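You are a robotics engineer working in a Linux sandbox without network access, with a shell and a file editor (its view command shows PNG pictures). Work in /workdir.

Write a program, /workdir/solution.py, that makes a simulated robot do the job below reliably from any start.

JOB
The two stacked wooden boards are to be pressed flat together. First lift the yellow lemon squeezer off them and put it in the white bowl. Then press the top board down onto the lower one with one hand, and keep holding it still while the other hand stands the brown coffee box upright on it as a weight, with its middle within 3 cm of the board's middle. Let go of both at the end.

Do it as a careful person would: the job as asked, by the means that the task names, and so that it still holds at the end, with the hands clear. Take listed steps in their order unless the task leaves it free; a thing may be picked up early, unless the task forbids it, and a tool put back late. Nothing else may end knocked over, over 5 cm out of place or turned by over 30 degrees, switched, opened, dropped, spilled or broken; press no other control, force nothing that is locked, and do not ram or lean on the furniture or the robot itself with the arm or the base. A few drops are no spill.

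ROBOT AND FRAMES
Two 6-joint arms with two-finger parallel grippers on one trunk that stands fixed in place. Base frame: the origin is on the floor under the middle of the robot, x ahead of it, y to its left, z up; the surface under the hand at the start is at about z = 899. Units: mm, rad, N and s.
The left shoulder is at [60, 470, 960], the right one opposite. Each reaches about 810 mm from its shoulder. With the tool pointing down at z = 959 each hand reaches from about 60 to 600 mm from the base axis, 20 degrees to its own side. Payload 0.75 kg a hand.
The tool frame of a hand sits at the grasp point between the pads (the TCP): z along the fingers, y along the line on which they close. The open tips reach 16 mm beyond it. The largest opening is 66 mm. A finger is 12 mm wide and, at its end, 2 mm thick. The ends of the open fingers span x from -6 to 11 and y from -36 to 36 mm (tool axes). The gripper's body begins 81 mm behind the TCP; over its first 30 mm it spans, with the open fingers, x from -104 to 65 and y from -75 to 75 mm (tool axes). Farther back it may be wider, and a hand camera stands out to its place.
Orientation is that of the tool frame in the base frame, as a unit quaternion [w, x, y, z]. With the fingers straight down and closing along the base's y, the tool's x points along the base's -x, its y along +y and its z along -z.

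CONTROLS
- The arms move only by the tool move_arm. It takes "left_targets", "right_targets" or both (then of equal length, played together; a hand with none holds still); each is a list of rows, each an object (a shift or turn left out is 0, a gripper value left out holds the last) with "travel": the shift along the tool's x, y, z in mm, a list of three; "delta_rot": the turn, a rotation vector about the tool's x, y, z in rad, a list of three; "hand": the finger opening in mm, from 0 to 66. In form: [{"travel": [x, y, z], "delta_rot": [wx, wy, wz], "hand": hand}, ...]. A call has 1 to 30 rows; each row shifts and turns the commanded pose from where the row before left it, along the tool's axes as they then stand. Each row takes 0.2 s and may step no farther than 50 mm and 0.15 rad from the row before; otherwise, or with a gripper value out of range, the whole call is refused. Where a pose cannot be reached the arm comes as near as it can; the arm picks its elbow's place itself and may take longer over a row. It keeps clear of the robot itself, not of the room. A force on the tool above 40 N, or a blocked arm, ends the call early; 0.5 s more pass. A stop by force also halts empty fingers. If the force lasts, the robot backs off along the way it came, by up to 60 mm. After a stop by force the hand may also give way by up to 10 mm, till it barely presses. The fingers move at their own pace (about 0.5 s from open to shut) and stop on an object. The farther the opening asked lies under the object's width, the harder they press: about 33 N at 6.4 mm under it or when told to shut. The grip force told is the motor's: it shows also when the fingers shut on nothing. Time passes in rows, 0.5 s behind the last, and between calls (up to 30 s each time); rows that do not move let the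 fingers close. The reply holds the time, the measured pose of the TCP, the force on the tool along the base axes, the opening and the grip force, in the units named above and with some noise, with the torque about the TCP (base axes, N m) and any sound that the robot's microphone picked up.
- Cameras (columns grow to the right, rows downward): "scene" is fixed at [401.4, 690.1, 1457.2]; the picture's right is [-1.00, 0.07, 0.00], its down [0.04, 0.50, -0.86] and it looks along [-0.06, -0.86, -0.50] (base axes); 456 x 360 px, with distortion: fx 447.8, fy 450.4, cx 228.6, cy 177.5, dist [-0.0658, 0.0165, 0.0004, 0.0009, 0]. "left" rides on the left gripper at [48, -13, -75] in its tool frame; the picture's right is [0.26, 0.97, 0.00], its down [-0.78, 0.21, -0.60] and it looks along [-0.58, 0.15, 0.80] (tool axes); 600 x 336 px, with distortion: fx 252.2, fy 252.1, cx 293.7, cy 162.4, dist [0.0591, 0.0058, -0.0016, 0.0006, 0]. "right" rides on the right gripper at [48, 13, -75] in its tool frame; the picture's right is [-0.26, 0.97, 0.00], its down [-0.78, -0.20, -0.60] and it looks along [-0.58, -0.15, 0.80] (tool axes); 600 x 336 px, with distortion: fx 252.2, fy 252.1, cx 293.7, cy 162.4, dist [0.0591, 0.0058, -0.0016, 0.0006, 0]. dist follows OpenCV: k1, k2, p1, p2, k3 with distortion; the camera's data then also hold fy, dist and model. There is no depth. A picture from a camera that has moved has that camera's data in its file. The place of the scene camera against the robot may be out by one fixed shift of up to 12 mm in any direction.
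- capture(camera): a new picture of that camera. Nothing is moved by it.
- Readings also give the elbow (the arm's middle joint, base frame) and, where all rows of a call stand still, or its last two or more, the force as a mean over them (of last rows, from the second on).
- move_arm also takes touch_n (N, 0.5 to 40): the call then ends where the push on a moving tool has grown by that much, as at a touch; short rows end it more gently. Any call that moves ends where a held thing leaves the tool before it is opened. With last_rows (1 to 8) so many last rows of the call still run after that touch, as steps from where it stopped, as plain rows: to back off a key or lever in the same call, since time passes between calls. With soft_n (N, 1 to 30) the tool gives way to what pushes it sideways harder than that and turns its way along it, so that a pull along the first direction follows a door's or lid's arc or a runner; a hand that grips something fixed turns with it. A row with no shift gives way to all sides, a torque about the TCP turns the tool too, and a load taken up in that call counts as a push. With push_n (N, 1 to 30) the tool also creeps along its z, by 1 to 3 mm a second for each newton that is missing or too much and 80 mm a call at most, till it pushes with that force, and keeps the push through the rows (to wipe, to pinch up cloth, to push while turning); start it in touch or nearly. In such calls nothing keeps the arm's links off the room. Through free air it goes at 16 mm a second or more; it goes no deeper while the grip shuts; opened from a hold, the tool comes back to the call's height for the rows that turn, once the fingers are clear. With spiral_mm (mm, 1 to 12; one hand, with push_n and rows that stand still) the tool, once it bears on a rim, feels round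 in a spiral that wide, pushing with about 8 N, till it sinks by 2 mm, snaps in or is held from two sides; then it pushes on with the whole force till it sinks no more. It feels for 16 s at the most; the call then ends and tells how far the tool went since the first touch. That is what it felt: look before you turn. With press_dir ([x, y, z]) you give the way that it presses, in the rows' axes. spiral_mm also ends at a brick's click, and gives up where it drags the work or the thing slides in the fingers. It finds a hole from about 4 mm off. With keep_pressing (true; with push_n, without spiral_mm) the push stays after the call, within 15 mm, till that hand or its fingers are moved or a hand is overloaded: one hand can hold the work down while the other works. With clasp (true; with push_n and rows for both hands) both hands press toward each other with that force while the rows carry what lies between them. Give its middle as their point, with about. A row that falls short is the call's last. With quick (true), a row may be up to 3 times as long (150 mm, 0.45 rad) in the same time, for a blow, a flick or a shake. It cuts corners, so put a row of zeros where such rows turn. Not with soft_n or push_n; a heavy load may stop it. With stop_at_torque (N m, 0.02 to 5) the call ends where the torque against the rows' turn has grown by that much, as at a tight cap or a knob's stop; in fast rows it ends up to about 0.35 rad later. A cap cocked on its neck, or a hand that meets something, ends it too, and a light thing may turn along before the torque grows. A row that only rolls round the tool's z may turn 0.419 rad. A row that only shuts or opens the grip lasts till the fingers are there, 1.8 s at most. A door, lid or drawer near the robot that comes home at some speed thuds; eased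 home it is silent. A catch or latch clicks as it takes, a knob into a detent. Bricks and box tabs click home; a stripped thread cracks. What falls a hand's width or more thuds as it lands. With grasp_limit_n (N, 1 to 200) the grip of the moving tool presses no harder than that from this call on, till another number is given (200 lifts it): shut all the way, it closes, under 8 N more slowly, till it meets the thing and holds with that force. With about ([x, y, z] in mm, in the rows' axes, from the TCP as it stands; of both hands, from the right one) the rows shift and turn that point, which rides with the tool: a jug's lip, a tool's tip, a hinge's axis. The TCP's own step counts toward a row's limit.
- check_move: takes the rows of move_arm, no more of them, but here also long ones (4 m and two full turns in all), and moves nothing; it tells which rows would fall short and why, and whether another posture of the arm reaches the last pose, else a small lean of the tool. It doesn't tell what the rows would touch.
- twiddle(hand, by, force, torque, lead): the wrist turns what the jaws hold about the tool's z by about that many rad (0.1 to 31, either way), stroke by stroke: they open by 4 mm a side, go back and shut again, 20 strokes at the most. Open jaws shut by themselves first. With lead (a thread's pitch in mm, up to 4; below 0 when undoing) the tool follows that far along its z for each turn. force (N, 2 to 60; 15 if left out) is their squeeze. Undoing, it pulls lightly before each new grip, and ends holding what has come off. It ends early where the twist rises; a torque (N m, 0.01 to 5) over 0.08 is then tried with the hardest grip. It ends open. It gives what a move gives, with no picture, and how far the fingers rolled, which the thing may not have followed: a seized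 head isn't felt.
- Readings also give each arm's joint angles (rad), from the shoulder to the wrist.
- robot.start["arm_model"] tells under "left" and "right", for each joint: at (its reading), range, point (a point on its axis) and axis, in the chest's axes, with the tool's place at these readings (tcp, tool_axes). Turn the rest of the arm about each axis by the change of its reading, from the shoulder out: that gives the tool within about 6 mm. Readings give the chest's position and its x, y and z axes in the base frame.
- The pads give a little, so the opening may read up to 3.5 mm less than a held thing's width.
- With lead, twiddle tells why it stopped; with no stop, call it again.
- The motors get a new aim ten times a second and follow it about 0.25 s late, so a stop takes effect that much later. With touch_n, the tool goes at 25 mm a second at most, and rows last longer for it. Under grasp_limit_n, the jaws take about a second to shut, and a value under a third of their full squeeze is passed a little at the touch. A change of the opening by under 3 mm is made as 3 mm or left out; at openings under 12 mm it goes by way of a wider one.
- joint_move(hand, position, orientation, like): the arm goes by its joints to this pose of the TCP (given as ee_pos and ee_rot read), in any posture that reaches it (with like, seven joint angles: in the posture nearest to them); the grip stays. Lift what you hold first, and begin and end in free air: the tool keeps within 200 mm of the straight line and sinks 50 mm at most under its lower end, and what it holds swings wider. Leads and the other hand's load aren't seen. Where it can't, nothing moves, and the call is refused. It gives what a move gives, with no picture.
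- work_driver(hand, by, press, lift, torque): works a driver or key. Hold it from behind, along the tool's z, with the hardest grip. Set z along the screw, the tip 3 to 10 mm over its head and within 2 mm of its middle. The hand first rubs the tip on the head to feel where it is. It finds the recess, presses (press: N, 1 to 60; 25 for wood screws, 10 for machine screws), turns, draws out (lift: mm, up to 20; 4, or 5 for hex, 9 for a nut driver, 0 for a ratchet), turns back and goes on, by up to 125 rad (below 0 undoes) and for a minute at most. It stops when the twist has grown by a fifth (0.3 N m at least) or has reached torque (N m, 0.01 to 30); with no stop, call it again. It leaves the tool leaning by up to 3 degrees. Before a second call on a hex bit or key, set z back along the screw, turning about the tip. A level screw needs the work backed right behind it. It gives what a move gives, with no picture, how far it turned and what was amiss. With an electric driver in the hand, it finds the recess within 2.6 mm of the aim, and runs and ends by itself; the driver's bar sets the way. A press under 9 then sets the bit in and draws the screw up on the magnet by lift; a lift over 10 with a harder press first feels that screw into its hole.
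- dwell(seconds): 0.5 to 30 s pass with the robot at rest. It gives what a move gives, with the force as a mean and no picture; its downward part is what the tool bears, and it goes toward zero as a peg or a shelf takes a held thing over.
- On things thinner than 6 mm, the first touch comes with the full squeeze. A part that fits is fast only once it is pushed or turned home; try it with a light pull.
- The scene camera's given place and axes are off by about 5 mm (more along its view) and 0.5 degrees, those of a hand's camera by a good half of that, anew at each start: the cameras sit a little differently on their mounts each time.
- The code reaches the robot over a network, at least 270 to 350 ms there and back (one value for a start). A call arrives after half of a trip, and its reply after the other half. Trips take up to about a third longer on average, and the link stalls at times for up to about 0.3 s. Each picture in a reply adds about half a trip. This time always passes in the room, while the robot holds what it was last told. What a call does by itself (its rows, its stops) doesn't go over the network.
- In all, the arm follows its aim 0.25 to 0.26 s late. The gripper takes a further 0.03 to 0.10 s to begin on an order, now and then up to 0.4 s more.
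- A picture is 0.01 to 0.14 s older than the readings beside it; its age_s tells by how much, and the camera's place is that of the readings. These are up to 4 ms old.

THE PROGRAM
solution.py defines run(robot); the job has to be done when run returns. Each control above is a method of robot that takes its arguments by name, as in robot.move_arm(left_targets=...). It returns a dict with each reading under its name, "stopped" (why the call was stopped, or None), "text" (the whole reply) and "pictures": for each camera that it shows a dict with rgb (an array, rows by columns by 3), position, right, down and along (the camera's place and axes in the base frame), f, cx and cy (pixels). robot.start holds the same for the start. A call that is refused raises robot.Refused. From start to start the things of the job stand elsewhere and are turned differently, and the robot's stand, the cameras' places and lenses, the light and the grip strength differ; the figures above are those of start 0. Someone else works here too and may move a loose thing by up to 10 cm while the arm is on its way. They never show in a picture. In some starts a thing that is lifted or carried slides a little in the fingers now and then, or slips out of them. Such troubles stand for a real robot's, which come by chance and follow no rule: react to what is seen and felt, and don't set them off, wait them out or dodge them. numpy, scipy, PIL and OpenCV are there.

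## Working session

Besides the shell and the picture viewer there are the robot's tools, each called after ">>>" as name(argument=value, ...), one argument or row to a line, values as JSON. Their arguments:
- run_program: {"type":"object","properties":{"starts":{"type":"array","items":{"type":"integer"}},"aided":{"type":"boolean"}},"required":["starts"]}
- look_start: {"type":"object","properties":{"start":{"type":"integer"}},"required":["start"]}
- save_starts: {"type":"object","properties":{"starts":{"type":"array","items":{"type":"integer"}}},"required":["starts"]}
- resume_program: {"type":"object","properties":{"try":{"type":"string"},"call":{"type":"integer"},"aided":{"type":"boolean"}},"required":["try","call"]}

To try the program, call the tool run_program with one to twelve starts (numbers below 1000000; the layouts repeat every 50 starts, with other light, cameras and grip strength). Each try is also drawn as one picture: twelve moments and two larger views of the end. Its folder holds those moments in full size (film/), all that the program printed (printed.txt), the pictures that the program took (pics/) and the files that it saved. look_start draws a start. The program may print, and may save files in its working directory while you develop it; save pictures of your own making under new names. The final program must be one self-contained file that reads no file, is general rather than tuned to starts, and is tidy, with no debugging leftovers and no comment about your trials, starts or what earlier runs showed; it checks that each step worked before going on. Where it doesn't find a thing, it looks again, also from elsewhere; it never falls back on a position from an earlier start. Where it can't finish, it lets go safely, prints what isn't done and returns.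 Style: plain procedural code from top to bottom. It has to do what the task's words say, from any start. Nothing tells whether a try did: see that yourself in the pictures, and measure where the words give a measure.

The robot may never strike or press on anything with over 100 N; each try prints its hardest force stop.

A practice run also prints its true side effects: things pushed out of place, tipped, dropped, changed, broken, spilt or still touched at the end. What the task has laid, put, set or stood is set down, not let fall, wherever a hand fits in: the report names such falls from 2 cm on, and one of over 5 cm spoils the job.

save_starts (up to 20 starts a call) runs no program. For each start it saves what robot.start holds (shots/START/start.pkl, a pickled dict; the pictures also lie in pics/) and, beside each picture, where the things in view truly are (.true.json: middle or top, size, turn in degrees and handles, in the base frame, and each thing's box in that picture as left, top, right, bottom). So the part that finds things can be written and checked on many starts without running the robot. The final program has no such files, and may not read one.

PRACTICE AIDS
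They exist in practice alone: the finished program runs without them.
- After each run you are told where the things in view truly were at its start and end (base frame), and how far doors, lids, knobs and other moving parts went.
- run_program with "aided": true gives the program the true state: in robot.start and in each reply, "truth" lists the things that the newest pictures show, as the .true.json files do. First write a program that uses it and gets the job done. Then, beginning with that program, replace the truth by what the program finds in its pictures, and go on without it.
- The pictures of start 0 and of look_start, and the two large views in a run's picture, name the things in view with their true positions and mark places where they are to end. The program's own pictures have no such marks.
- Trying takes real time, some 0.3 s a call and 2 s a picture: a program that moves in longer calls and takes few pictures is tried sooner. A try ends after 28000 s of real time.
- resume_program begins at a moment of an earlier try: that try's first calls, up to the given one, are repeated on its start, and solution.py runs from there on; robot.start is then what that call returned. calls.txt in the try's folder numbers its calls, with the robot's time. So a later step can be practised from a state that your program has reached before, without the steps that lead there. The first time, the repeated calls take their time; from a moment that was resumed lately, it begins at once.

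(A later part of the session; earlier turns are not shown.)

>>> run_program(
  starts=[0,2,3,7,8,9,10,13],
  aided=true,
)

```text
start 0: the program ran to its end; ended at 97 s after 65 calls; force stops 0; side effects: none; picture: runs/005_start0/film.png
truly, at the start (base frame, mm): lemon squeezer middle [440.0, 50.0, 942.0], turned 90.0 degrees; cereal bowl middle [397.0, -131.0, 930.0], turned 2.0 degrees; wooden board middle [440.0, 50.0, 918.0], turned 180.0 degrees; ground coffee box middle [315.0, 234.0, 970.0], turned 90.0 degrees; wooden board middle [440.0, 50.0, 906.0], turned 180.0 degrees; kitchen timer dial middle [388.0, -280.0, 932.0], turned to 0.0 degrees (shut 0.0, open 327.0); kitchen timer middle [388.0, -280.0, 912.0], turned -90.0 degrees; bread roll middle [468.0, 380.0, 923.0]; red mug middle [650.0, -179.0, 946.0], turned -85.0 degrees; dinner plate middle [688.0, 200.0, 912.0], turned -93.0 degrees; cloth drawer middle [512.0, 205.0, 737.0], slid to -0.0 (shut 0.0, open 408.0); egg middle [361.0, 560.0, 924.0], turned -121.0 degrees
truly, at the end (base frame, mm): lemon squeezer middle [397.0, -131.0, 925.0], turned 83.0 degrees; cereal bowl middle [397.0, -131.0, 930.0], turned 2.0 degrees; wooden board middle [439.0, 50.0, 918.0], turned -180.0 degrees; ground coffee box middle [431.0, 50.0, 994.0], turned 84.0 degrees; wooden board middle [440.0, 50.0, 906.0], turned -180.0 degrees; kitchen timer dial middle [388.0, -280.0, 932.0], turned to 0.0 degrees (shut 0.0, open 327.0); kitchen timer middle [388.0, -280.0, 912.0], turned -90.0 degrees; dinner plate middle [688.0, 200.0, 912.0], turned -93.0 degrees; red mug middle [650.0, -179.0, 946.0], turned -85.0 degrees
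truly, parts that move: kitchen timer dial turns from 0 (shut) to 327 (open) degrees: 0 at the start, 0 to 0 on the way, 0 at the end; cloth drawer slides from 0 (shut) to 408 (open) mm: -0 at the start, -0 to -0 on the way, -0 at the end; mini oven timer dial turns from 0 (shut) to 270 (open) degrees: -0 at the start, -0 to -0 on the way, -0 at the end; sandwich press plate turns from 0 (shut) to 100 (open) degrees: -0 at the start, -0 to -0 on the way, -0 at the end
0       cereal bowl [397.0, -131.0, 930.0] 2.0 0       ground coffee box [315.0, 234.0, 970.0] 90.0 0
grasp l t 65.5 None [317.1, 235.8, 1015.3] [2.1 1.8 3.3] F [1.5, 1.4, 7.3] w 66.0 0.2 
grasp l t 66.7 None [315.1, 234.0, 1011.9] [ 0.1  0.  -0.1] F [0.6, 2.1, 4.1] w 66.0 0.0 
shut l t 68.3 None [315.5, 233.7, 1011.4]  F [2.5, 2.0, 4.8] w 49.5 19.7 
lift l t 70.6 None [314.3, 234.6, 1043.8] [ -0.7   0.6 -16.2] F [2.6, -1.7, -2.9] w 48.8 18.5 
lift l t 71.8 None [314.2, 234.4, 1058.5] [-0.8  0.4 -1.5] F [1.2, -2.7, -11.0] w 48.8 18.7 
       lemon squeezer [397.0, -131.0, 925.0] 83.0 0       cereal bowl [397.0, -131.0, 930.0] 2.0 0       ground coffee box [309.0, 232.0, 988.0] 92.0 3
heading -90
over board l t 76.1 None [440.5, 50.2, 1072.6] [ 0.5  0.2 16.6] F [-16.4, 12.4, -9.4] w 48.8 18.7 
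over board l t 77.3 None [440.5, 48.5, 1064.6] [ 0.5 -1.5  8.6] F [3.7, -2.4, 7.3] w 48.8 18.1 
over board l t 78.5 None [440.1, 47.1, 1063.8] [ 0.1 -2.9  7.8] F [10.1, -8.6, 13.9] w 48.8 18.1 
over board l t 79.5 None [439.4, 47.0, 1063.3] [-0.6 -3.   7.3] F [0.9, -3.7, 10.0] w 48.8 18.5 
over board l t 80.5 None [438.5, 47.7, 1062.9] [-1.5 -2.3  6.9] F [3.3, -6.5, 13.7] w 49.0 19.6 
over board l t 81.7 None [437.0, 48.1, 1062.3] [-3.  -1.9  6.3] F [5.5, -8.9, 18.7] w 49.0 19.8 
over board l t 82.8 None [437.2, 48.4, 1062.2] [-2.8 -1.6  6.2] F [12.1, -14.0, 27.5] w 49.0 19.2 
       lemon squeezer [397.0, -131.0, 925.0] 83.0 0       cereal bowl [397.0, -131.0, 930.0] 2.0 0       ground coffee box [435.0, 45.0, 994.0] 92.0 0
lower l t 86.5 None [437.8, 51.0, 1062.4]  F [-11.6, 3.5, 7.1] w 49.0 19.8 
       lemon squeezer [397.0, -131.0, 925.0] 83.0 0       cereal bowl [397.0, -131.0, 930.0] 2.0 0       ground coffee box [435.0, 48.0, 994.0] 93.0 0
[357.6, -3.1, 940.5] [-0.5, 1.0, 16.4]
open l t 89.0 None [437.7, 51.0, 1062.5]  F [0.4, -1.1, -0.2] w 66.0 0.0 
back l t 92.0 None [447.4, 135.7, 1096.5] [  9.7   6.9 -43.8] F [6.4, -4.5, -3.0] w 66.0 0.0 
check l t 93.8 None [436.9, 224.4, 1141.2] [-3.1  4.4 11.2] F [-9.2, 5.5, -10.5] w 66.0 0.0 
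       lemon squeezer [397.0, -131.0, 925.0] 83.0 0       cereal bowl [397.0, -131.0, 930.0] 2.0 0       ground coffee box [435.0, 54.0, 994.0] 84.0 0
[357.7, -3.1, 940.6] [-0.7, -0.3, 16.3]
back r t 96.9 None [319.5, -13.5, 990.2] [  1.4  -3.2 -44.9] F [0.7, 0.5, -8.7] w 0.0 25.9 
       lemon squeezer [397.0, -131.0, 925.0] 83.0 0       cereal bowl [397.0, -131.0, 930.0] 2.0 0       ground coffee box [431.0, 50.0, 994.0] 84.0 0

start 2: the program ran to its end; ended at 93 s after 59 calls; force stops 0; side effects: none; picture: runs/005_start2/film.png
truly, at the start (base frame, mm): lemon squeezer middle [440.0, 50.0, 942.0], turned 90.0 degrees; cereal bowl middle [408.0, -145.0, 930.0], turned 1.0 degrees; wooden board middle [440.0, 50.0, 918.0], turned 180.0 degrees; ground coffee box middle [322.0, 330.0, 970.0], turned 90.0 degrees; kitchen timer dial middle [388.0, -280.0, 932.0], turned to 0.0 degrees (shut 0.0, open 327.0); wooden board middle [440.0, 50.0, 906.0], turned 180.0 degrees; kitchen timer middle [388.0, -280.0, 912.0], turned -90.0 degrees; bread roll middle [468.0, 380.0, 923.0]; egg middle [361.0, 560.0, 924.0], turned -121.0 degrees; red mug middle [650.0, -179.0, 946.0], turned -85.0 degrees; small egg tray middle [358.0, 580.0, 911.0], turned -90.0 degrees; egg middle [362.0, 607.0, 924.0], turned -154.0 degrees; cloth drawer middle [512.0, 205.0, 737.0], slid to -0.0 (shut 0.0, open 408.0)
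truly, at the end (base frame, mm): lemon squeezer middle [408.0, -146.0, 925.0], turned 78.0 degrees; cereal bowl middle [408.0, -145.0, 930.0], turned 1.0 degrees; wooden board middle [439.0, 49.0, 918.0], turned -180.0 degrees; ground coffee box middle [437.0, 42.0, 994.0], turned 90.0 degrees; wooden board middle [440.0, 50.0, 906.0], turned -180.0 degrees; bread roll middle [468.0, 380.0, 923.0]; kitchen timer dial middle [388.0, -280.0, 932.0], turned to 0.0 degrees (shut 0.0, open 327.0); kitchen timer middle [388.0, -280.0, 912.0], turned -90.0 degrees; dinner plate middle [688.0, 200.0, 912.0], turned -93.0 degrees; red mug middle [650.0, -179.0, 946.0], turned -85.0 degrees; cloth drawer middle [512.0, 205.0, 737.0], slid to -0.0 (shut 0.0, open 408.0); egg middle [361.0, 560.0, 924.0], turned -121.0 degrees; small egg tray middle [358.0, 580.0, 911.0], turned -90.0 degrees
truly, parts that move: kitchen timer dial turns from 0 (shut) to 327 (open) degrees: 0 at the start, 0 to 0 on the way, 0 at the end; cloth drawer slides from 0 (shut) to 408 (open) mm: -0 at the start, -0 to -0 on the way, -0 at the end; mini oven temperature dial turns from 0 (shut) to 270 (open) degrees: 0 at the start, 0 to 0 on the way, 0 at the end; dishwasher start button slides from 0 (shut) to 2 (open) mm: -0 at the start, -0 to -0 on the way, -0 at the end; mini oven timer dial turns from 0 (shut) to 270 (open) degrees: -0 at the start, -0 to -0 on the way, -0 at the end; sandwich press plate turns from 0 (shut) to 100 (open) degrees: -0 at the start, -0 to -0 on the way, -0 at the end
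.0 
       lemon squeezer [408.0, -146.0, 925.0] 78.0 0       cereal bowl [408.0, -145.0, 930.0] 1.0 0       ground coffee box [322.0, 330.0, 970.0] 90.0 0
look2 l t 61.0 None [318.3, 388.8, 1071.0] [-3.7  2.2  2.4] F [10.3, 1.4, 5.8] w 66.0 0.1 
look2 l t 62.0 None [321.2, 387.0, 1070.0] [-0.8  0.4  1.4] F [2.0, 2.2, 4.7] w 66.0 0.0 
       lemon squeezer [408.0, -146.0, 925.0] 78.0 0       cereal bowl [408.0, -145.0, 930.0] 1.0 0       ground coffee box [322.0, 330.0, 970.0] 90.0 0
grasp l t 65.1 None [323.1, 330.7, 1016.0] [1.1 0.7 4. ] F [1.8, 2.4, 7.4] w 66.0 0.1 
grasp l t 66.2 None [321.7, 329.5, 1011.3] [-0.3 -0.5 -0.7] F [0.1, 1.7, 5.8] w 66.0 0.1 
shut l t 67.8 None [321.9, 329.2, 1010.5]  F [0.9, 0.5, 5.5] w 49.0 17.0 
lift l t 69.6 None [320.8, 329.9, 1046.0] [ -1.2  -0.1 -14. ] F [0.4, 0.0, -13.0] w 49.0 17.6 
lift l t 70.9 None [322.2, 329.6, 1060.2] [ 0.2 -0.4  0.2] F [0.7, -0.8, -12.5] w 49.0 17.1 
       lemon squeezer [408.0, -146.0, 925.0] 78.0 0       cereal bowl [408.0, -145.0, 930.0] 1.0 0       ground coffee box [322.0, 330.0, 1021.0] 90.0 0
heading -90
over board l t 76.4 None [440.9, 53.1, 1066.1] [ 0.9  3.1 10.1] F [-18.5, 13.9, -10.8] w 49.0 17.5 
over board l t 77.5 None [441.7, 49.1, 1060.7] [ 1.7 -0.9  4.7] F [-3.5, 4.5, 0.4] w 49.0 17.7 
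over board l t 78.6 None [439.6, 46.8, 1057.8] [-0.4 -3.2  1.8] F [1.6, -3.4, 3.5] w 49.0 17.4 
       lemon squeezer [408.0, -146.0, 925.0] 78.0 0       cereal bowl [408.0, -145.0, 930.0] 1.0 0       ground coffee box [440.0, 44.0, 1020.0] 90.0 2
lower l t 82.4 None [439.1, 45.9, 1031.2]  F [5.8, -5.5, 8.2] w 48.8 17.3 
       lemon squeezer [408.0, -146.0, 925.0] 78.0 0       cereal bowl [408.0, -145.0, 930.0] 1.0 0       ground coffee box [439.0, 44.0, 994.0] 90.0 0
[355.9, -4.7, 936.4] [-0.2, 0.3, 15.0]
open l t 84.5 None [437.8, 46.7, 1030.3]  F [-11.1, 7.8, -6.7] w 65.8 0.2 
back l t 87.5 None [439.8, 121.9, 1081.7] [  2.   -2.6 -26.4] F [-1.5, -1.6, -9.3] w 65.8 0.0 
check l t 89.4 None [436.2, 221.5, 1142.7] [-3.8  1.5 12.7] F [-11.8, 5.1, -13.3] w 65.8 0.0 
       lemon squeezer [408.0, -146.0, 925.0] 78.0 0       cereal bowl [408.0, -145.0, 930.0] 1.0 0       ground coffee box [440.0, 43.0, 994.0] 90.0 0
[356.1, -4.6, 936.6] [-1.7, -0.7, 14.8]
back r t 92.6 None [318.2, -13.9, 991.4] [  1.5  -2.5 -39.9] F [2.4, -1.3, -9.0] w 0.0 4.9 
       lemon squeezer [408.0, -146.0, 925.0] 78.0 0       cereal bowl [408.0, -145.0, 930.0] 1.0 0       ground coffee box [437.0, 42.0, 994.0] 90.0 0

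start 3: the program ran to its end; ended at 101 s after 63 calls; force stops 0; side effects: none; picture: runs/005_start3/film.png
truly, at the start (base frame, mm): lemon squeezer middle [490.0, 50.0, 942.0], turned 90.0 degrees; cereal bowl middle [476.0, -122.0, 930.0], turned -91.0 degrees; wooden board middle [490.0, 50.0, 918.0], turned 180.0 degrees; ground coffee box middle [440.0, 270.0, 970.0], turned 90.0 degrees; kitchen timer dial middle [438.0, -280.0, 932.0], turned to 0.0 degrees (shut 0.0, open 327.0); kitchen timer middle [438.0, -280.0, 912.0], turned -90.0 degrees; wooden board middle [490.0, 50.0, 906.0], turned 180.0 degrees; bread roll middle [518.0, 380.0, 923.0]
truly, at the end (base frame, mm): lemon squeezer middle [476.0, -124.0, 925.0], turned 68.0 degrees; cereal bowl middle [476.0, -125.0, 930.0], turned -92.0 degrees; wooden board middle [489.0, 48.0, 918.0], turned 179.0 degrees; ground coffee box middle [485.0, 45.0, 994.0], turned 90.0 degrees; wooden board middle [490.0, 50.0, 906.0], turned -180.0 degrees; bread roll middle [518.0, 380.0, 923.0]; kitchen timer dial middle [438.0, -280.0, 932.0], turned to 0.0 degrees (shut 0.0, open 327.0); kitchen timer middle [438.0, -280.0, 912.0], turned -90.0 degrees; dinner plate middle [738.0, 200.0, 912.0], turned -93.0 degrees; red mug middle [700.0, -179.0, 946.0], turned -85.0 degrees
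truly, parts that move: kitchen timer dial turns from 0 (shut) to 327 (open) degrees: 0 at the start, 0 to 0 on the way, 0 at the end; dishwasher start button slides from 0 (shut) to 2 (open) mm: -0 at the start, -0 to -0 on the way, -0 at the end; cloth drawer slides from 0 (shut) to 408 (open) mm: -0 at the start, -0 to -0 on the way, -0 at the end; mini oven temperature dial turns from 0 (shut) to 270 (open) degrees: -0 at the start, -0 to -0 on the way, -0 at the end; sandwich press plate turns from 0 (shut) to 100 (open) degrees: -0 at the start, -0 to -0 on the way, -0 at the end
n squeezer [476.0, -124.0, 925.0] 68.0 0       cereal bowl [476.0, -125.0, 930.0] -92.0 0       ground coffee box [440.0, 270.0, 970.0] 90.0 0
look2 l t 67.8 None [437.8, 328.8, 1069.2] [-2.2  2.2  0.6] F [18.1, -0.7, 3.9] w 66.0 0.0 
look2 l t 68.9 None [438.8, 327.7, 1070.3] [-1.2  1.1  1.7] F [8.1, 0.6, 0.8] w 66.0 0.1 
       lemon squeezer [476.0, -124.0, 925.0] 68.0 0       cereal bowl [476.0, -125.0, 930.0] -92.0 0       ground coffee box [440.0, 270.0, 970.0] 90.0 0
grasp l t 72.1 None [439.2, 270.1, 1025.6] [-0.8  0.1 13.6] F [1.9, 1.0, 6.6] w 66.0 0.1 
grasp l t 73.5 None [440.8, 268.5, 1011.6] [ 0.8 -1.5 -0.4] F [2.8, 0.6, 6.5] w 66.0 0.0 
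shut l t 75.2 None [440.6, 268.1, 1011.1]  F [-0.7, 0.2, 5.4] w 49.3 18.5 
lift l t 77.1 None [441.0, 270.7, 1036.3] [  1.    0.7 -23.7] F [1.5, -0.8, -12.1] w 49.3 18.3 
lift l t 78.7 None [438.4, 270.5, 1059.6] [-1.6  0.5 -0.4] F [2.3, -1.8, -12.0] w 49.3 18.6 
       lemon squeezer [476.0, -124.0, 925.0] 68.0 0       cereal bowl [476.0, -125.0, 930.0] -92.0 0       ground coffee box [439.0, 272.0, 1019.0] 90.0 1
heading -90
over board l t 83.4 None [489.1, 51.0, 1075.9] [-0.9  1.  19.9] F [-23.2, 15.5, -12.5] w 49.3 18.1 
over board l t 84.7 None [491.0, 47.9, 1061.6] [ 1.  -2.1  5.6] F [2.8, -1.5, 5.4] w 49.3 18.3 
over board l t 85.7 None [490.0, 49.1, 1053.6] [ 0.  -0.9 -2.4] F [4.2, -3.0, 5.3] w 49.3 18.9 
       lemon squeezer [476.0, -124.0, 925.0] 68.0 0       cereal bowl [476.0, -125.0, 930.0] -92.0 0       ground coffee box [489.0, 51.0, 1012.0] 90.0 1
lower l t 89.8 None [491.3, 48.0, 1035.7]  F [-6.9, 4.9, -0.9] w 49.3 18.1 
       lemon squeezer [476.0, -124.0, 925.0] 68.0 0       cereal bowl [476.0, -125.0, 930.0] -92.0 0       ground coffee box [491.0, 49.0, 995.0] 91.0 1
[406.0, -5.5, 936.7] [1.8, 7.7, 16.3]
open l t 91.7 None [491.3, 48.2, 1034.1]  F [8.9, -5.4, 6.0] w 66.0 0.1 
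back l t 94.7 None [492.7, 125.7, 1089.8] [  1.4  -0.3 -22.1] F [-0.6, -1.5, -8.9] w 66.0 0.1 
check l t 96.5 None [491.1, 219.2, 1132.4] [ 1.1 -0.8  2.4] F [1.4, -1.1, -6.9] w 66.0 0.1 
       lemon squeezer [476.0, -124.0, 925.0] 68.0 0       cereal bowl [476.0, -125.0, 930.0] -92.0 0       ground coffee box [489.0, 49.0, 994.0] 91.0 0
[406.0, -5.4, 936.7] [1.1, 3.4, 15.7]
back r t 99.9 None [367.7, -13.6, 987.9] [  1.6  -1.1 -43. ] F [1.5, -1.4, -8.6] w 0.0 14.6 
       lemon squeezer [476.0, -124.0, 925.0] 68.0 0       cereal bowl [476.0, -125.0, 930.0] -92.0 0       ground coffee box [485.0, 45.0, 994.0] 90.0 0

start 7: the program ran to its end; ended at 132 s after 95 calls; force stops 0; side effects: ground coffee tipped; lemon squeezer was let fall 4 cm into its place; picture: runs/005_start7/film.png
truly, at the start (base frame, mm): lemon squeezer middle [440.0, -50.0, 942.0], turned 90.0 degrees; cereal bowl middle [451.0, -242.0, 930.0], turned 167.0 degrees; wooden board middle [440.0, -50.0, 918.0], turned 180.0 degrees; ground coffee box middle [359.0, 89.0, 970.0], turned 90.0 degrees; wooden board middle [440.0, -50.0, 906.0], turned 180.0 degrees; kitchen timer dial middle [388.0, -380.0, 932.0], turned to 0.0 degrees (shut 0.0, open 327.0); kitchen timer middle [388.0, -380.0, 912.0], turned -90.0 degrees; bread roll middle [468.0, 280.0, 923.0]; red mug middle [650.0, -279.0, 946.0], turned -85.0 degrees; egg middle [361.0, 460.0, 924.0], turned -121.0 degrees; cloth drawer middle [512.0, 105.0, 737.0], slid to -0.0 (shut 0.0, open 408.0)
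truly, at the end (base frame, mm): lemon squeezer middle [486.0, 7.0, 942.0], turned 65.0 degrees; cereal bowl middle [451.0, -242.0, 930.0], turned 167.0 degrees; wooden board middle [439.0, -51.0, 918.0], turned 179.0 degrees; ground coffee box middle [365.0, -34.0, 949.0], turned 78.0 degrees; wooden board middle [440.0, -50.0, 906.0], turned -180.0 degrees; bread roll middle [468.0, 280.0, 923.0]; kitchen timer dial middle [388.0, -380.0, 932.0], turned to 0.0 degrees (shut 0.0, open 327.0); kitchen timer middle [388.0, -380.0, 912.0], turned -90.0 degrees; dinner plate middle [688.0, 100.0, 912.0], turned -93.0 degrees; red mug middle [650.0, -279.0, 946.0], turned -85.0 degrees
truly, parts that move: kitchen timer dial turns from 0 (shut) to 327 (open) degrees: 0 at the start, 0 to 0 on the way, 0 at the end; cloth drawer slides from 0 (shut) to 408 (open) mm: -0 at the start, -0 to -0 on the way, -0 at the end; dishwasher start button slides from 0 (shut) to 2 (open) mm: -0 at the start, -0 to -0 on the way, -0 at the end; sandwich press plate turns from 0 (shut) to 100 (open) degrees: -0 at the start, -0 to -0 on the way, -0 at the end
al bowl [451.0, -242.0, 930.0] 167.0 0       ground coffee box [359.0, 89.0, 970.0] 90.0 0
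grasp l t 102.9 None [358.7, 92.3, 1025.0] [-0.3  3.3 13. ] F [-3.6, 4.9, 2.3] w 66.0 0.0 
grasp l t 104.1 None [359.4, 89.3, 1009.8] [ 0.4  0.3 -2.2] F [-8.6, 7.2, -0.4] w 66.0 0.0 
grasp l t 105.1 None [358.7, 88.8, 1009.7] [-0.3 -0.2 -2.3] F [-8.4, 6.1, -3.3] w 66.0 0.0 
grasp l t 106.0 None [357.4, 88.4, 1009.3] [-1.6 -0.6 -2.7] F [-10.4, 8.1, -5.4] w 66.0 0.1 
grasp l t 107.0 None [357.6, 87.6, 1012.7] [-1.4 -1.4  0.7] F [-12.5, 7.3, -5.3] w 66.0 0.0 
grasp l t 108.0 None [359.8, 88.1, 1013.2] [ 0.8 -0.9  1.2] F [-1.4, 1.6, 1.3] w 66.0 0.0 
shut l t 109.7 None [360.6, 88.1, 1013.5]  F [-3.5, 0.3, 0.6] w 49.4 20.1 
lift l t 111.5 None [361.8, 89.6, 1040.0] [  2.8   0.6 -20. ] F [0.8, -1.1, -12.4] w 49.3 20.6 
lift l t 112.8 None [359.1, 90.5, 1060.2] [0.1 1.5 0.2] F [-0.1, -0.9, -12.4] w 49.3 19.6 
       lemon squeezer [465.0, -4.0, 942.0] 68.0 0       cereal bowl [451.0, -242.0, 930.0] 167.0 0       ground coffee box [357.0, 92.0, 1017.0] 90.0 2
heading -78
over board l t 116.3 None [437.9, -49.2, 1079.1] [-2.1  0.8 23.1] F [-18.5, 21.2, -12.2] w 49.3 19.9 
over board l t 117.5 None [439.9, -53.1, 1061.5] [-0.1 -3.1  5.5] F [-1.1, 0.5, 1.3] w 49.3 19.9 
over board l t 118.5 None [441.1, -51.5, 1052.8] [ 1.1 -1.5 -3.2] F [4.6, -5.0, 4.1] w 49.3 19.3 
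       lemon squeezer [473.0, -1.0, 942.0] 67.0 0       cereal bowl [451.0, -242.0, 930.0] 167.0 0       ground coffee box [439.0, -52.0, 1010.0] 103.0 3
lower l t 122.1 None [438.7, -55.0, 1046.8]  F [10.2, -13.7, 8.4] w 49.0 19.4 
       lemon squeezer [473.0, 4.0, 946.0] 66.0 7       cereal bowl [451.0, -242.0, 930.0] 167.0 0       ground coffee box [437.0, -53.0, 1005.0] 102.0 7
[356.9, -104.7, 940.0] [-1.4, 0.5, 18.4]
open l t 123.7 None [440.0, -53.1, 1044.0]  F [8.4, -10.0, 5.7] w 66.0 0.1 
back l t 126.5 None [428.4, 20.4, 1108.3] [  4.6  -2.6 -13.5] F [16.7, -15.3, 5.1] w 66.0 0.1 
check l t 128.3 None [402.9, 116.5, 1126.7] [-1.8  0.2 -3.3] F [-1.9, 1.3, -9.9] w 66.0 0.1 
       lemon squeezer [487.0, 9.0, 942.0] 66.0 0       cereal bowl [451.0, -242.0, 930.0] 167.0 0       ground coffee box [366.0, -33.0, 949.0] 79.0 90
[357.1, -104.6, 940.0] [-1.8, -0.4, 16.0]
back r t 131.2 None [316.8, -113.3, 1002.7] [ -0.7  -2.1 -31.9] F [0.0, -2.0, -9.7] w 0.0 14.0 
       lemon squeezer [486.0, 7.0, 942.0] 65.0 0       cereal bowl [451.0, -242.0, 930.0] 167.0 0       ground coffee box [365.0, -34.0, 949.0] 78.0 90

start 8: the program ran to its end; ended at 95 s after 64 calls; force stops 0; side effects: none; picture: runs/005_start8/film.png
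truly, at the start (base frame, mm): lemon squeezer middle [490.0, 50.0, 942.0], turned 90.0 degrees; cereal bowl middle [504.0, -136.0, 930.0], turned -111.0 degrees; wooden board middle [490.0, 50.0, 918.0], turned 180.0 degrees; ground coffee box middle [563.0, 201.0, 970.0], turned 90.0 degrees; wooden board middle [490.0, 50.0, 906.0], turned 180.0 degrees; kitchen timer dial middle [438.0, -280.0, 932.0], turned to 0.0 degrees (shut 0.0, open 327.0); kitchen timer middle [438.0, -280.0, 912.0], turned -90.0 degrees; bread roll middle [518.0, 380.0, 923.0]
truly, at the end (base frame, mm): lemon squeezer middle [503.0, -136.0, 925.0], turned 76.0 degrees; cereal bowl middle [504.0, -136.0, 930.0], turned -111.0 degrees; wooden board middle [490.0, 50.0, 918.0], turned 179.0 degrees; ground coffee box middle [490.0, 45.0, 994.0], turned 89.0 degrees; wooden board middle [491.0, 51.0, 906.0], turned 180.0 degrees; bread roll middle [518.0, 380.0, 923.0]; kitchen timer dial middle [438.0, -280.0, 932.0], turned to 0.0 degrees (shut 0.0, open 327.0); kitchen timer middle [438.0, -280.0, 912.0], turned -90.0 degrees; dinner plate middle [738.0, 200.0, 912.0], turned -93.0 degrees; red mug middle [700.0, -179.0, 946.0], turned -85.0 degrees; cloth drawer middle [562.0, 205.0, 737.0], slid to -0.0 (shut 0.0, open 408.0); small egg tray middle [408.0, 580.0, 911.0], turned -90.0 degrees
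truly, parts that move: kitchen timer dial turns from 0 (shut) to 327 (open) degrees: 0 at the start, 0 to 0 on the way, 0 at the end; dishwasher start button slides from 0 (shut) to 2 (open) mm: -0 at the start, -0 to -0 on the way, -0 at the end; mini oven timer dial turns from 0 (shut) to 270 (open) degrees: -0 at the start, -0 to -0 on the way, -0 at the end; cloth drawer slides from 0 (shut) to 408 (open) mm: -0 at the start, -0 to -0 on the way, -0 at the end; mini oven temperature dial turns from 0 (shut) to 270 (open) degrees: 0 at the start, 0 to 0 on the way, 0 at the end; sandwich press plate turns from 0 (shut) to 100 (open) degrees: -0 at the start, -0 to -0 on the way, -0 at the end
 coffee box [563.0, 201.0, 970.0] 90.0 0
look2 l t 64.6 None [564.4, 258.2, 1074.5] [1.4 0.6 5.9] F [5.5, 0.7, 7.7] w 66.0 0.0 
look2 l t 65.6 None [563.6, 257.7, 1066.1] [ 0.6  0.1 -2.5] F [8.3, 0.5, 7.3] w 66.0 0.0 
       lemon squeezer [503.0, -136.0, 925.0] 76.0 0       cereal bowl [504.0, -136.0, 930.0] -111.0 0       ground coffee box [563.0, 201.0, 970.0] 90.0 0
grasp l t 68.5 None [562.3, 202.8, 1014.9] [-0.7  1.8  2.9] F [3.9, -0.4, 6.2] w 66.0 0.1 
grasp l t 69.7 None [562.7, 201.0, 1008.1] [-0.3  0.  -3.9] F [-11.4, 2.2, -0.4] w 66.0 0.0 
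grasp l t 70.7 None [562.9, 200.9, 1009.0] [-0.1 -0.1 -3. ] F [-23.8, 5.4, -6.4] w 66.0 0.0 
grasp l t 71.8 None [562.4, 201.0, 1010.2] [-0.6  0.  -1.8] F [-21.0, 4.4, -5.7] w 66.0 0.0 
shut l t 73.7 None [563.1, 201.6, 1010.1]  F [-3.0, 1.4, 1.5] w 49.7 16.1 
lift l t 75.5 None [562.9, 201.7, 1056.5] [-0.1  0.7 -3.5] F [-25.3, 6.3, -12.1] w 49.4 15.2 
       lemon squeezer [503.0, -136.0, 925.0] 76.0 0       cereal bowl [504.0, -136.0, 930.0] -111.0 0       ground coffee box [562.0, 202.0, 1017.0] 90.0 1
heading -90
over board l t 79.4 None [489.9, 49.5, 1037.2] [ -0.1  -0.5 -18.8] F [-4.3, 3.8, -9.1] w 49.4 15.1 
over board l t 80.6 None [491.6, 47.4, 1045.3] [  1.6  -2.6 -10.7] F [0.9, -1.8, -11.2] w 49.4 15.4 
over board l t 81.7 None [490.3, 48.7, 1059.7] [ 0.3 -1.3  3.7] F [10.5, -7.7, -6.2] w 49.4 15.7 
       lemon squeezer [503.0, -136.0, 925.0] 76.0 0       cereal bowl [504.0, -136.0, 930.0] -111.0 0       ground coffee box [490.0, 49.0, 1019.0] 90.0 2
lower l t 85.4 None [490.5, 48.0, 1035.9]  F [24.7, -16.0, 5.5] w 49.4 15.0 
       lemon squeezer [503.0, -136.0, 925.0] 76.0 0       cereal bowl [504.0, -136.0, 930.0] -111.0 0       ground coffee box [491.0, 48.0, 995.0] 90.0 2
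[405.8, -4.2, 937.7] [-2.9, -3.0, 14.0]
open l t 87.0 None [490.8, 48.5, 1033.7]  F [24.2, -15.9, 4.1] w 66.0 0.1 
back l t 89.8 None [490.1, 127.1, 1109.6] [-0.7  0.8 -1.9] F [5.7, -3.7, -5.9] w 66.0 0.2 
check l t 91.5 None [490.8, 220.8, 1130.4] [0.8 0.8 0.4] F [-0.1, -1.8, -8.7] w 66.0 0.1 
       lemon squeezer [503.0, -136.0, 925.0] 76.0 0       cereal bowl [504.0, -136.0, 930.0] -111.0 0       ground coffee box [493.0, 48.0, 994.0] 90.0 0
[406.2, -4.1, 937.6] [-1.1, -3.3, 13.2]
back r t 94.7 None [366.1, -12.7, 988.0] [ -0.6  -1.8 -44.3] F [0.9, 0.9, -9.1] w 0.0 4.6 
       lemon squeezer [503.0, -136.0, 925.0] 76.0 0       cereal bowl [504.0, -136.0, 930.0] -111.0 0       ground coffee box [490.0, 45.0, 994.0] 89.0 0

start 9: the program ran to its end; ended at 99 s after 65 calls; force stops 0; side effects: none; picture: runs/005_start9/film.png
truly, at the start (base frame, mm): lemon squeezer middle [490.0, 0.0, 942.0], turned 90.0 degrees; cereal bowl middle [510.0, -200.0, 930.0], turned 90.0 degrees; wooden board middle [490.0, 0.0, 918.0], turned 180.0 degrees; ground coffee box middle [564.0, 205.0, 970.0], turned 90.0 degrees; kitchen timer dial middle [438.0, -330.0, 932.0], turned to 0.0 degrees (shut 0.0, open 327.0); kitchen timer middle [438.0, -330.0, 912.0], turned -90.0 degrees; wooden board middle [490.0, 0.0, 906.0], turned 180.0 degrees; bread roll middle [518.0, 330.0, 923.0]; red mug middle [700.0, -229.0, 946.0], turned -85.0 degrees
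truly, at the end (base frame, mm): lemon squeezer middle [508.0, -199.0, 925.0], turned 79.0 degrees; cereal bowl middle [510.0, -199.0, 930.0], turned 90.0 degrees; wooden board middle [488.0, -1.0, 918.0], turned 180.0 degrees; ground coffee box middle [488.0, 0.0, 994.0], turned 103.0 degrees; wooden board middle [490.0, 0.0, 906.0], turned 180.0 degrees; bread roll middle [518.0, 330.0, 923.0]; kitchen timer dial middle [438.0, -330.0, 932.0], turned to 0.0 degrees (shut 0.0, open 327.0); kitchen timer middle [438.0, -330.0, 912.0], turned -90.0 degrees; dinner plate middle [738.0, 150.0, 912.0], turned -93.0 degrees; red mug middle [700.0, -229.0, 946.0], turned -85.0 degrees; egg middle [411.0, 510.0, 924.0], turned -121.0 degrees; small egg tray middle [408.0, 530.0, 911.0], turned -90.0 degrees; egg middle [412.0, 557.0, 924.0], turned -154.0 degrees
truly, parts that move: kitchen timer dial turns from 0 (shut) to 327 (open) degrees: 0 at the start, 0 to 0 on the way, 0 at the end; mini oven temperature dial turns from 0 (shut) to 270 (open) degrees: 0 at the start, 0 to 0 on the way, 0 at the end; dishwasher start button slides from 0 (shut) to 2 (open) mm: -0 at the start, -0 to -0 on the way, -0 at the end; mini oven timer dial turns from 0 (shut) to 270 (open) degrees: -0 at the start, -0 to -0 on the way, -0 at the end; cloth drawer slides from 0 (shut) to 408 (open) mm: -0 at the start, -0 to -0 on the way, -0 at the end; sandwich press plate turns from 0 (shut) to 100 (open) degrees: -0 at the start, -0 to -0 on the way, -0 at the end
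] [ 2.2  0.  -5.9] F [10.3, -0.2, 2.5] w 65.9 0.1 
look2 l t 67.3 None [566.6, 261.2, 1059.3] [ 2.6 -0.4 -9.3] F [31.2, -3.3, 7.3] w 65.9 0.2 
look2 l t 68.4 None [564.2, 261.1, 1064.8] [ 0.2 -0.5 -3.8] F [12.4, -2.1, -2.3] w 65.9 0.1 
look2 l t 69.4 None [562.9, 260.3, 1068.3] [-1.1 -1.3 -0.3] F [12.7, -2.1, -2.5] w 65.9 0.0 
       lemon squeezer [508.0, -199.0, 925.0] 79.0 0       cereal bowl [510.0, -199.0, 930.0] 90.0 0       ground coffee box [564.0, 205.0, 970.0] 90.0 0
grasp l t 72.4 None [562.5, 207.2, 1038.8] [-1.5  2.2 26.8] F [6.8, -0.9, 7.4] w 65.9 0.1 
grasp l t 73.8 None [563.8, 205.8, 1012.9] [-0.2  0.8  0.9] F [5.3, -0.7, 5.7] w 65.9 0.1 
shut l t 75.4 None [563.6, 205.6, 1009.9]  F [7.2, -0.7, 7.3] w 49.1 19.6 
lift l t 77.6 None [563.7, 204.3, 1052.0] [-0.3 -0.7 -8. ] F [-29.3, 6.8, -12.1] w 49.1 18.7 
lift l t 78.7 None [564.5, 204.2, 1054.7] [ 0.5 -0.8 -5.3] F [-23.5, 5.8, -11.7] w 49.1 18.9 
       lemon squeezer [508.0, -199.0, 925.0] 79.0 0       cereal bowl [510.0, -199.0, 930.0] 90.0 0       ground coffee box [564.0, 205.0, 1014.0] 89.0 1
heading -78
over board l t 83.0 None [490.1, 1.4, 1061.4] [0.1 1.4 5.4] F [-22.6, 19.9, -10.8] w 49.1 18.7 
over board l t 84.0 None [492.1, -1.4, 1061.9] [ 2.1 -1.4  5.9] F [0.5, 0.8, 3.0] w 49.1 18.8 
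over board l t 85.1 None [490.1, -1.4, 1055.8] [ 0.1 -1.4 -0.2] F [-4.8, 3.1, -0.2] w 49.1 18.8 
       lemon squeezer [508.0, -199.0, 925.0] 79.0 0       cereal bowl [510.0, -199.0, 930.0] 90.0 0       ground coffee box [492.0, 3.0, 1009.0] 102.0 3
lower l t 88.9 None [491.3, -2.5, 1041.9]  F [17.6, -12.0, 14.4] w 49.1 19.3 
       lemon squeezer [508.0, -199.0, 925.0] 79.0 0       cereal bowl [510.0, -199.0, 930.0] 90.0 0       ground coffee box [493.0, 0.0, 996.0] 102.0 2
[405.9, -55.5, 936.3] [-0.1, 1.6, 16.5]
open l t 90.6 None [490.6, -1.3, 1035.2]  F [-0.4, 0.8, 0.3] w 65.9 0.0 
back l t 93.4 None [477.8, 70.1, 1097.0] [  3.4  -4.7 -16. ] F [20.4, -15.0, 7.0] w 65.9 0.0 
check l t 95.3 None [452.2, 166.8, 1127.2] [-2.5  0.5 -2.8] F [-3.0, 0.7, -10.2] w 65.9 0.0 
       lemon squeezer [508.0, -199.0, 925.0] 79.0 0       cereal bowl [510.0, -199.0, 930.0] 90.0 0       ground coffee box [491.0, 2.0, 994.0] 103.0 0
[405.9, -55.3, 936.4] [0.2, 0.0, 17.0]
back r t 98.4 None [365.3, -63.7, 990.6] [ -0.9  -1.7 -40.3] F [0.7, -2.5, -8.8] w 0.0 11.3 
       lemon squeezer [508.0, -199.0, 925.0] 79.0 0       cereal bowl [510.0, -199.0, 930.0] 90.0 0       ground coffee box [488.0, 0.0, 994.0] 103.0 0

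start 10: the program ran to its end; ended at 94 s after 61 calls; force stops 0; side effects: lemon squeezer was dropped, not set down; lemon squeezer was let fall 8 cm into its place; picture: runs/005_start10/film.png
truly, at the start (base frame, mm): lemon squeezer middle [440.0, 50.0, 942.0], turned 90.0 degrees; cereal bowl middle [463.0, -132.0, 930.0], turned 4.0 degrees; wooden board middle [440.0, 50.0, 918.0], turned 180.0 degrees; ground coffee box middle [357.0, 238.0, 970.0], turned 90.0 degrees; wooden board middle [440.0, 50.0, 906.0], turned 180.0 degrees; kitchen timer dial middle [388.0, -280.0, 932.0], turned to 0.0 degrees (shut 0.0, open 327.0); kitchen timer middle [388.0, -280.0, 912.0], turned -90.0 degrees; bread roll middle [468.0, 380.0, 923.0]; red mug middle [650.0, -179.0, 946.0], turned -85.0 degrees
truly, at the end (base frame, mm): lemon squeezer middle [465.0, -132.0, 925.0], turned 73.0 degrees; cereal bowl middle [465.0, -132.0, 930.0], turned 6.0 degrees; wooden board middle [440.0, 51.0, 918.0], turned -180.0 degrees; ground coffee box middle [436.0, 46.0, 994.0], turned 89.0 degrees; wooden board middle [441.0, 51.0, 906.0], turned 180.0 degrees; bread roll middle [468.0, 380.0, 923.0]; kitchen timer dial middle [388.0, -280.0, 932.0], turned to 0.0 degrees (shut 0.0, open 327.0); kitchen timer middle [388.0, -280.0, 912.0], turned -90.0 degrees; dinner plate middle [688.0, 200.0, 912.0], turned -93.0 degrees; red mug middle [650.0, -179.0, 946.0], turned -85.0 degrees; cloth drawer middle [512.0, 205.0, 737.0], slid to -0.0 (shut 0.0, open 408.0)
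truly, parts that move: kitchen timer dial turns from 0 (shut) to 327 (open) degrees: 0 at the start, 0 to 0 on the way, 0 at the end; dishwasher start button slides from 0 (shut) to 2 (open) mm: -0 at the start, -0 to -0 on the way, -0 at the end; mini oven timer dial turns from 0 (shut) to 270 (open) degrees: -0 at the start, -0 to -0 on the way, -0 at the end; cloth drawer slides from 0 (shut) to 408 (open) mm: -0 at the start, -0 to -0 on the way, -0 at the end; mini oven temperature dial turns from 0 (shut) to 270 (open) degrees: 0 at the start, 0 to 0 on the way, 0 at the end; sandwich press plate turns from 0 (shut) to 100 (open) degrees: -0 at the start, -0 to -0 on the way, -0 at the end
70.0] 90.0 0
look1 l t 60.6 None [366.7, 353.3, 1116.6] [ 9.7 -4.7 -5.4] F [15.7, -4.7, 7.7] w 66.1 0.1 
       lemon squeezer [465.0, -132.0, 925.0] 73.0 0       cereal bowl [465.0, -132.0, 930.0] 6.0 0       ground coffee box [357.0, 238.0, 970.0] 90.0 0
look2 l t 63.1 None [353.9, 296.8, 1070.0] [-3.1  2.2  1.4] F [14.3, -1.9, 4.0] w 66.1 0.2 
look2 l t 64.2 None [357.2, 295.7, 1069.9] [0.2 1.1 1.3] F [13.4, -0.1, 5.4] w 66.1 0.0 
       cereal bowl [465.0, -132.0, 930.0] 6.0 0       ground coffee box [357.0, 238.0, 970.0] 90.0 0
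grasp l t 67.4 None [357.3, 237.8, 1021.0] [ 0.3 -0.2  9. ] F [2.0, 1.7, 7.8] w 66.1 0.0 
grasp l t 68.5 None [357.0, 237.8, 1010.9] [ 0.  -0.2 -1.1] F [-3.6, 1.4, 2.4] w 66.1 0.1 
shut l t 70.1 None [356.3, 238.1, 1009.1]  F [1.4, 2.9, 6.0] w 49.3 18.9 
lift l t 72.2 None [357.7, 237.9, 1040.9] [  0.7  -0.1 -19.1] F [1.2, 0.4, -13.2] w 49.3 18.6 
lift l t 73.5 None [355.8, 238.0, 1060.1] [-1.2  0.   0.1] F [1.0, -1.2, -12.4] w 49.3 18.8 
       cereal bowl [465.0, -132.0, 930.0] 6.0 0       ground coffee box [350.0, 238.0, 1020.0] 88.0 1
heading -90
over board l t 77.7 None [438.7, 51.0, 1074.0] [-1.3  1.  18. ] F [-19.5, 14.5, -10.1] w 49.3 18.6 
over board l t 79.0 None [440.4, 47.9, 1062.2] [ 0.4 -2.1  6.2] F [3.6, -2.2, 5.3] w 49.3 18.9 
over board l t 80.1 None [440.9, 48.4, 1055.9] [ 0.9 -1.6 -0.1] F [1.1, -2.3, 3.3] w 49.3 18.8 
       lemon squeezer [465.0, -132.0, 925.0] 73.0 0       cereal bowl [465.0, -132.0, 930.0] 6.0 0       ground coffee box [437.0, 47.0, 1014.0] 89.0 2
lower l t 83.9 None [441.5, 49.1, 1035.2]  F [0.0, 0.7, 4.0] w 49.3 18.5 
       lemon squeezer [465.0, -132.0, 925.0] 73.0 0       cereal bowl [465.0, -132.0, 930.0] 6.0 0       ground coffee box [436.0, 47.0, 995.0] 89.0 1
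[355.7, -6.3, 936.8] [-1.5, 1.7, 15.6]
open l t 85.6 None [441.7, 50.0, 1033.2]  F [-5.8, 2.8, 0.2] w 66.1 0.2 
back l t 88.5 None [444.3, 125.9, 1087.0] [  2.6  -1.9 -24. ] F [-1.2, -1.0, -8.1] w 66.1 0.1 
check l t 90.4 None [436.0, 222.5, 1145.8] [-4.   2.5 15.8] F [-16.0, 8.2, -13.5] w 66.1 0.1 
       lemon squeezer [465.0, -132.0, 925.0] 73.0 0       cereal bowl [465.0, -132.0, 930.0] 6.0 0       ground coffee box [438.0, 47.0, 994.0] 89.0 0
[355.8, -6.2, 936.9] [-1.1, -0.4, 14.6]
back r t 93.6 None [315.9, -15.3, 991.4] [ -0.1  -2.3 -39.9] F [0.6, -2.8, -8.9] w 0.0 7.0 
       lemon squeezer [465.0, -132.0, 925.0] 73.0 0       cereal bowl [465.0, -132.0, 930.0] 6.0 0       ground coffee box [436.0, 46.0, 994.0] 89.0 0

start 13: the program ran to its end; ended at 91 s after 59 calls; force stops 0; side effects: none; picture: runs/005_start13/film.png
truly, at the start (base frame, mm): lemon squeezer middle [440.0, -50.0, 942.0], turned 90.0 degrees; cereal bowl middle [479.0, -245.0, 930.0], turned 99.0 degrees; wooden board middle [440.0, -50.0, 918.0], turned 180.0 degrees; ground coffee box middle [434.0, 111.0, 970.0], turned 90.0 degrees; kitchen timer dial middle [388.0, -380.0, 932.0], turned to 0.0 degrees (shut 0.0, open 327.0); kitchen timer middle [388.0, -380.0, 912.0], turned -90.0 degrees; wooden board middle [440.0, -50.0, 906.0], turned 180.0 degrees; bread roll middle [468.0, 280.0, 923.0]; red mug middle [650.0, -279.0, 946.0], turned -85.0 degrees; egg middle [361.0, 460.0, 924.0], turned -121.0 degrees; cloth drawer middle [512.0, 105.0, 737.0], slid to -0.0 (shut 0.0, open 408.0)
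truly, at the end (base frame, mm): lemon squeezer middle [480.0, -244.0, 925.0], turned 72.0 degrees; cereal bowl middle [480.0, -245.0, 930.0], turned 99.0 degrees; wooden board middle [438.0, -51.0, 918.0], turned -180.0 degrees; ground coffee box middle [436.0, -57.0, 994.0], turned 104.0 degrees; wooden board middle [440.0, -50.0, 906.0], turned 180.0 degrees; bread roll middle [468.0, 280.0, 923.0]; kitchen timer dial middle [388.0, -380.0, 932.0], turned to 0.0 degrees (shut 0.0, open 327.0); kitchen timer middle [388.0, -380.0, 912.0], turned -90.0 degrees; dinner plate middle [688.0, 100.0, 912.0], turned -93.0 degrees; red mug middle [650.0, -279.0, 946.0], turned -85.0 degrees; egg middle [361.0, 460.0, 924.0], turned -121.0 degrees; small egg tray middle [358.0, 480.0, 911.0], turned -90.0 degrees
truly, parts that move: kitchen timer dial turns from 0 (shut) to 327 (open) degrees: 0 at the start, 0 to 0 on the way, 0 at the end; cloth drawer slides from 0 (shut) to 408 (open) mm: -0 at the start, -0 to -0 on the way, -0 at the end; mini oven temperature dial turns from 0 (shut) to 270 (open) degrees: -0 at the start, -0 to -0 on the way, -0 at the end; mini oven timer dial turns from 0 (shut) to 270 (open) degrees: -0 at the start, -0 to -0 on the way, -0 at the end; dishwasher start button slides from 0 (shut) to 2 (open) mm: -0 at the start, -0 to -0 on the way, -0 at the end; sandwich press plate turns from 0 (shut) to 100 (open) degrees: -0 at the start, -0 to -0 on the way, -0 at the end
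0.0] 99.0 0       ground coffee box [434.0, 111.0, 970.0] 90.0 0
look1 l t 60.6 None [441.0, 224.7, 1112.6] [ 7.  -6.3 -9.4] F [18.1, -9.8, 8.5] w 66.1 0.1 
       lemon squeezer [480.0, -244.0, 925.0] 72.0 0       cereal bowl [480.0, -245.0, 930.0] 99.0 0       ground coffee box [434.0, 111.0, 970.0] 90.0 0
look2 l t 63.1 None [431.7, 168.7, 1069.2] [-2.3  1.1  0.6] F [17.8, -7.4, 4.8] w 66.1 0.1 
       lemon squeezer [480.0, -244.0, 925.0] 72.0 0       cereal bowl [480.0, -245.0, 930.0] 99.0 0       ground coffee box [434.0, 111.0, 970.0] 90.0 0
grasp l t 66.3 None [432.4, 114.3, 1026.4] [-1.6  3.3 14.4] F [-4.6, 4.4, 1.9] w 66.1 0.0 
grasp l t 67.5 None [433.8, 110.1, 1011.3] [-0.2 -0.9 -0.7] F [-5.4, 4.7, 0.8] w 66.1 0.0 
shut l t 69.0 None [433.8, 109.8, 1010.8]  F [-10.3, 7.0, 0.5] w 49.3 18.9 
lift l t 70.8 None [435.3, 109.4, 1039.6] [  1.3  -1.6 -20.4] F [-5.8, 2.7, -11.1] w 49.3 19.3 
lift l t 72.3 None [434.2, 110.6, 1054.7] [ 0.2 -0.4 -5.3] F [-1.8, -1.3, -11.9] w 49.3 19.5 
       lemon squeezer [480.0, -244.0, 925.0] 72.0 0       cereal bowl [480.0, -245.0, 930.0] 99.0 0       ground coffee box [434.0, 112.0, 1015.0] 90.0 1
heading -78
over board l t 75.9 None [438.0, -46.6, 1076.4] [-2.   3.4 20.4] F [-19.0, 21.2, -12.8] w 49.0 18.8 
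over board l t 77.1 None [439.8, -51.4, 1059.0] [-0.2 -1.4  3. ] F [-7.0, 6.4, -1.4] w 49.0 19.1 
       lemon squeezer [480.0, -244.0, 925.0] 72.0 0       cereal bowl [480.0, -245.0, 930.0] 99.0 0       ground coffee box [438.0, -52.0, 1019.0] 104.0 2
lower l t 80.9 None [441.2, -55.6, 1033.8]  F [14.1, -15.6, 12.4] w 49.0 18.1 
       lemon squeezer [480.0, -244.0, 925.0] 72.0 0       cereal bowl [480.0, -245.0, 930.0] 99.0 0       ground coffee box [440.0, -55.0, 994.0] 104.0 1
[355.8, -104.4, 934.8] [-1.0, 0.7, 16.4]
open l t 82.6 None [440.4, -54.4, 1028.9]  F [1.2, -2.4, 1.9] w 65.8 0.0 
back l t 85.5 None [426.9, 18.6, 1093.3] [  2.7  -3.1 -13.4] F [16.7, -17.0, 5.7] w 65.8 0.0 
check l t 87.4 None [402.3, 117.0, 1132.2] [-2.4  0.7  2.2] F [-7.3, 6.0, -12.3] w 65.8 0.0 
       lemon squeezer [480.0, -244.0, 925.0] 72.0 0       cereal bowl [480.0, -245.0, 930.0] 99.0 0       ground coffee box [438.0, -55.0, 994.0] 104.0 0
[355.9, -104.2, 934.8] [-0.6, -0.2, 17.2]
back r t 90.5 None [316.2, -114.1, 996.4] [ -0.1  -3.1 -33. ] F [2.2, 0.4, -9.4] w 0.0 7.5 
       lemon squeezer [480.0, -244.0, 925.0] 72.0 0       cereal bowl [480.0, -245.0, 930.0] 99.0 0       ground coffee box [436.0, -57.0, 994.0] 104.0 0
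```

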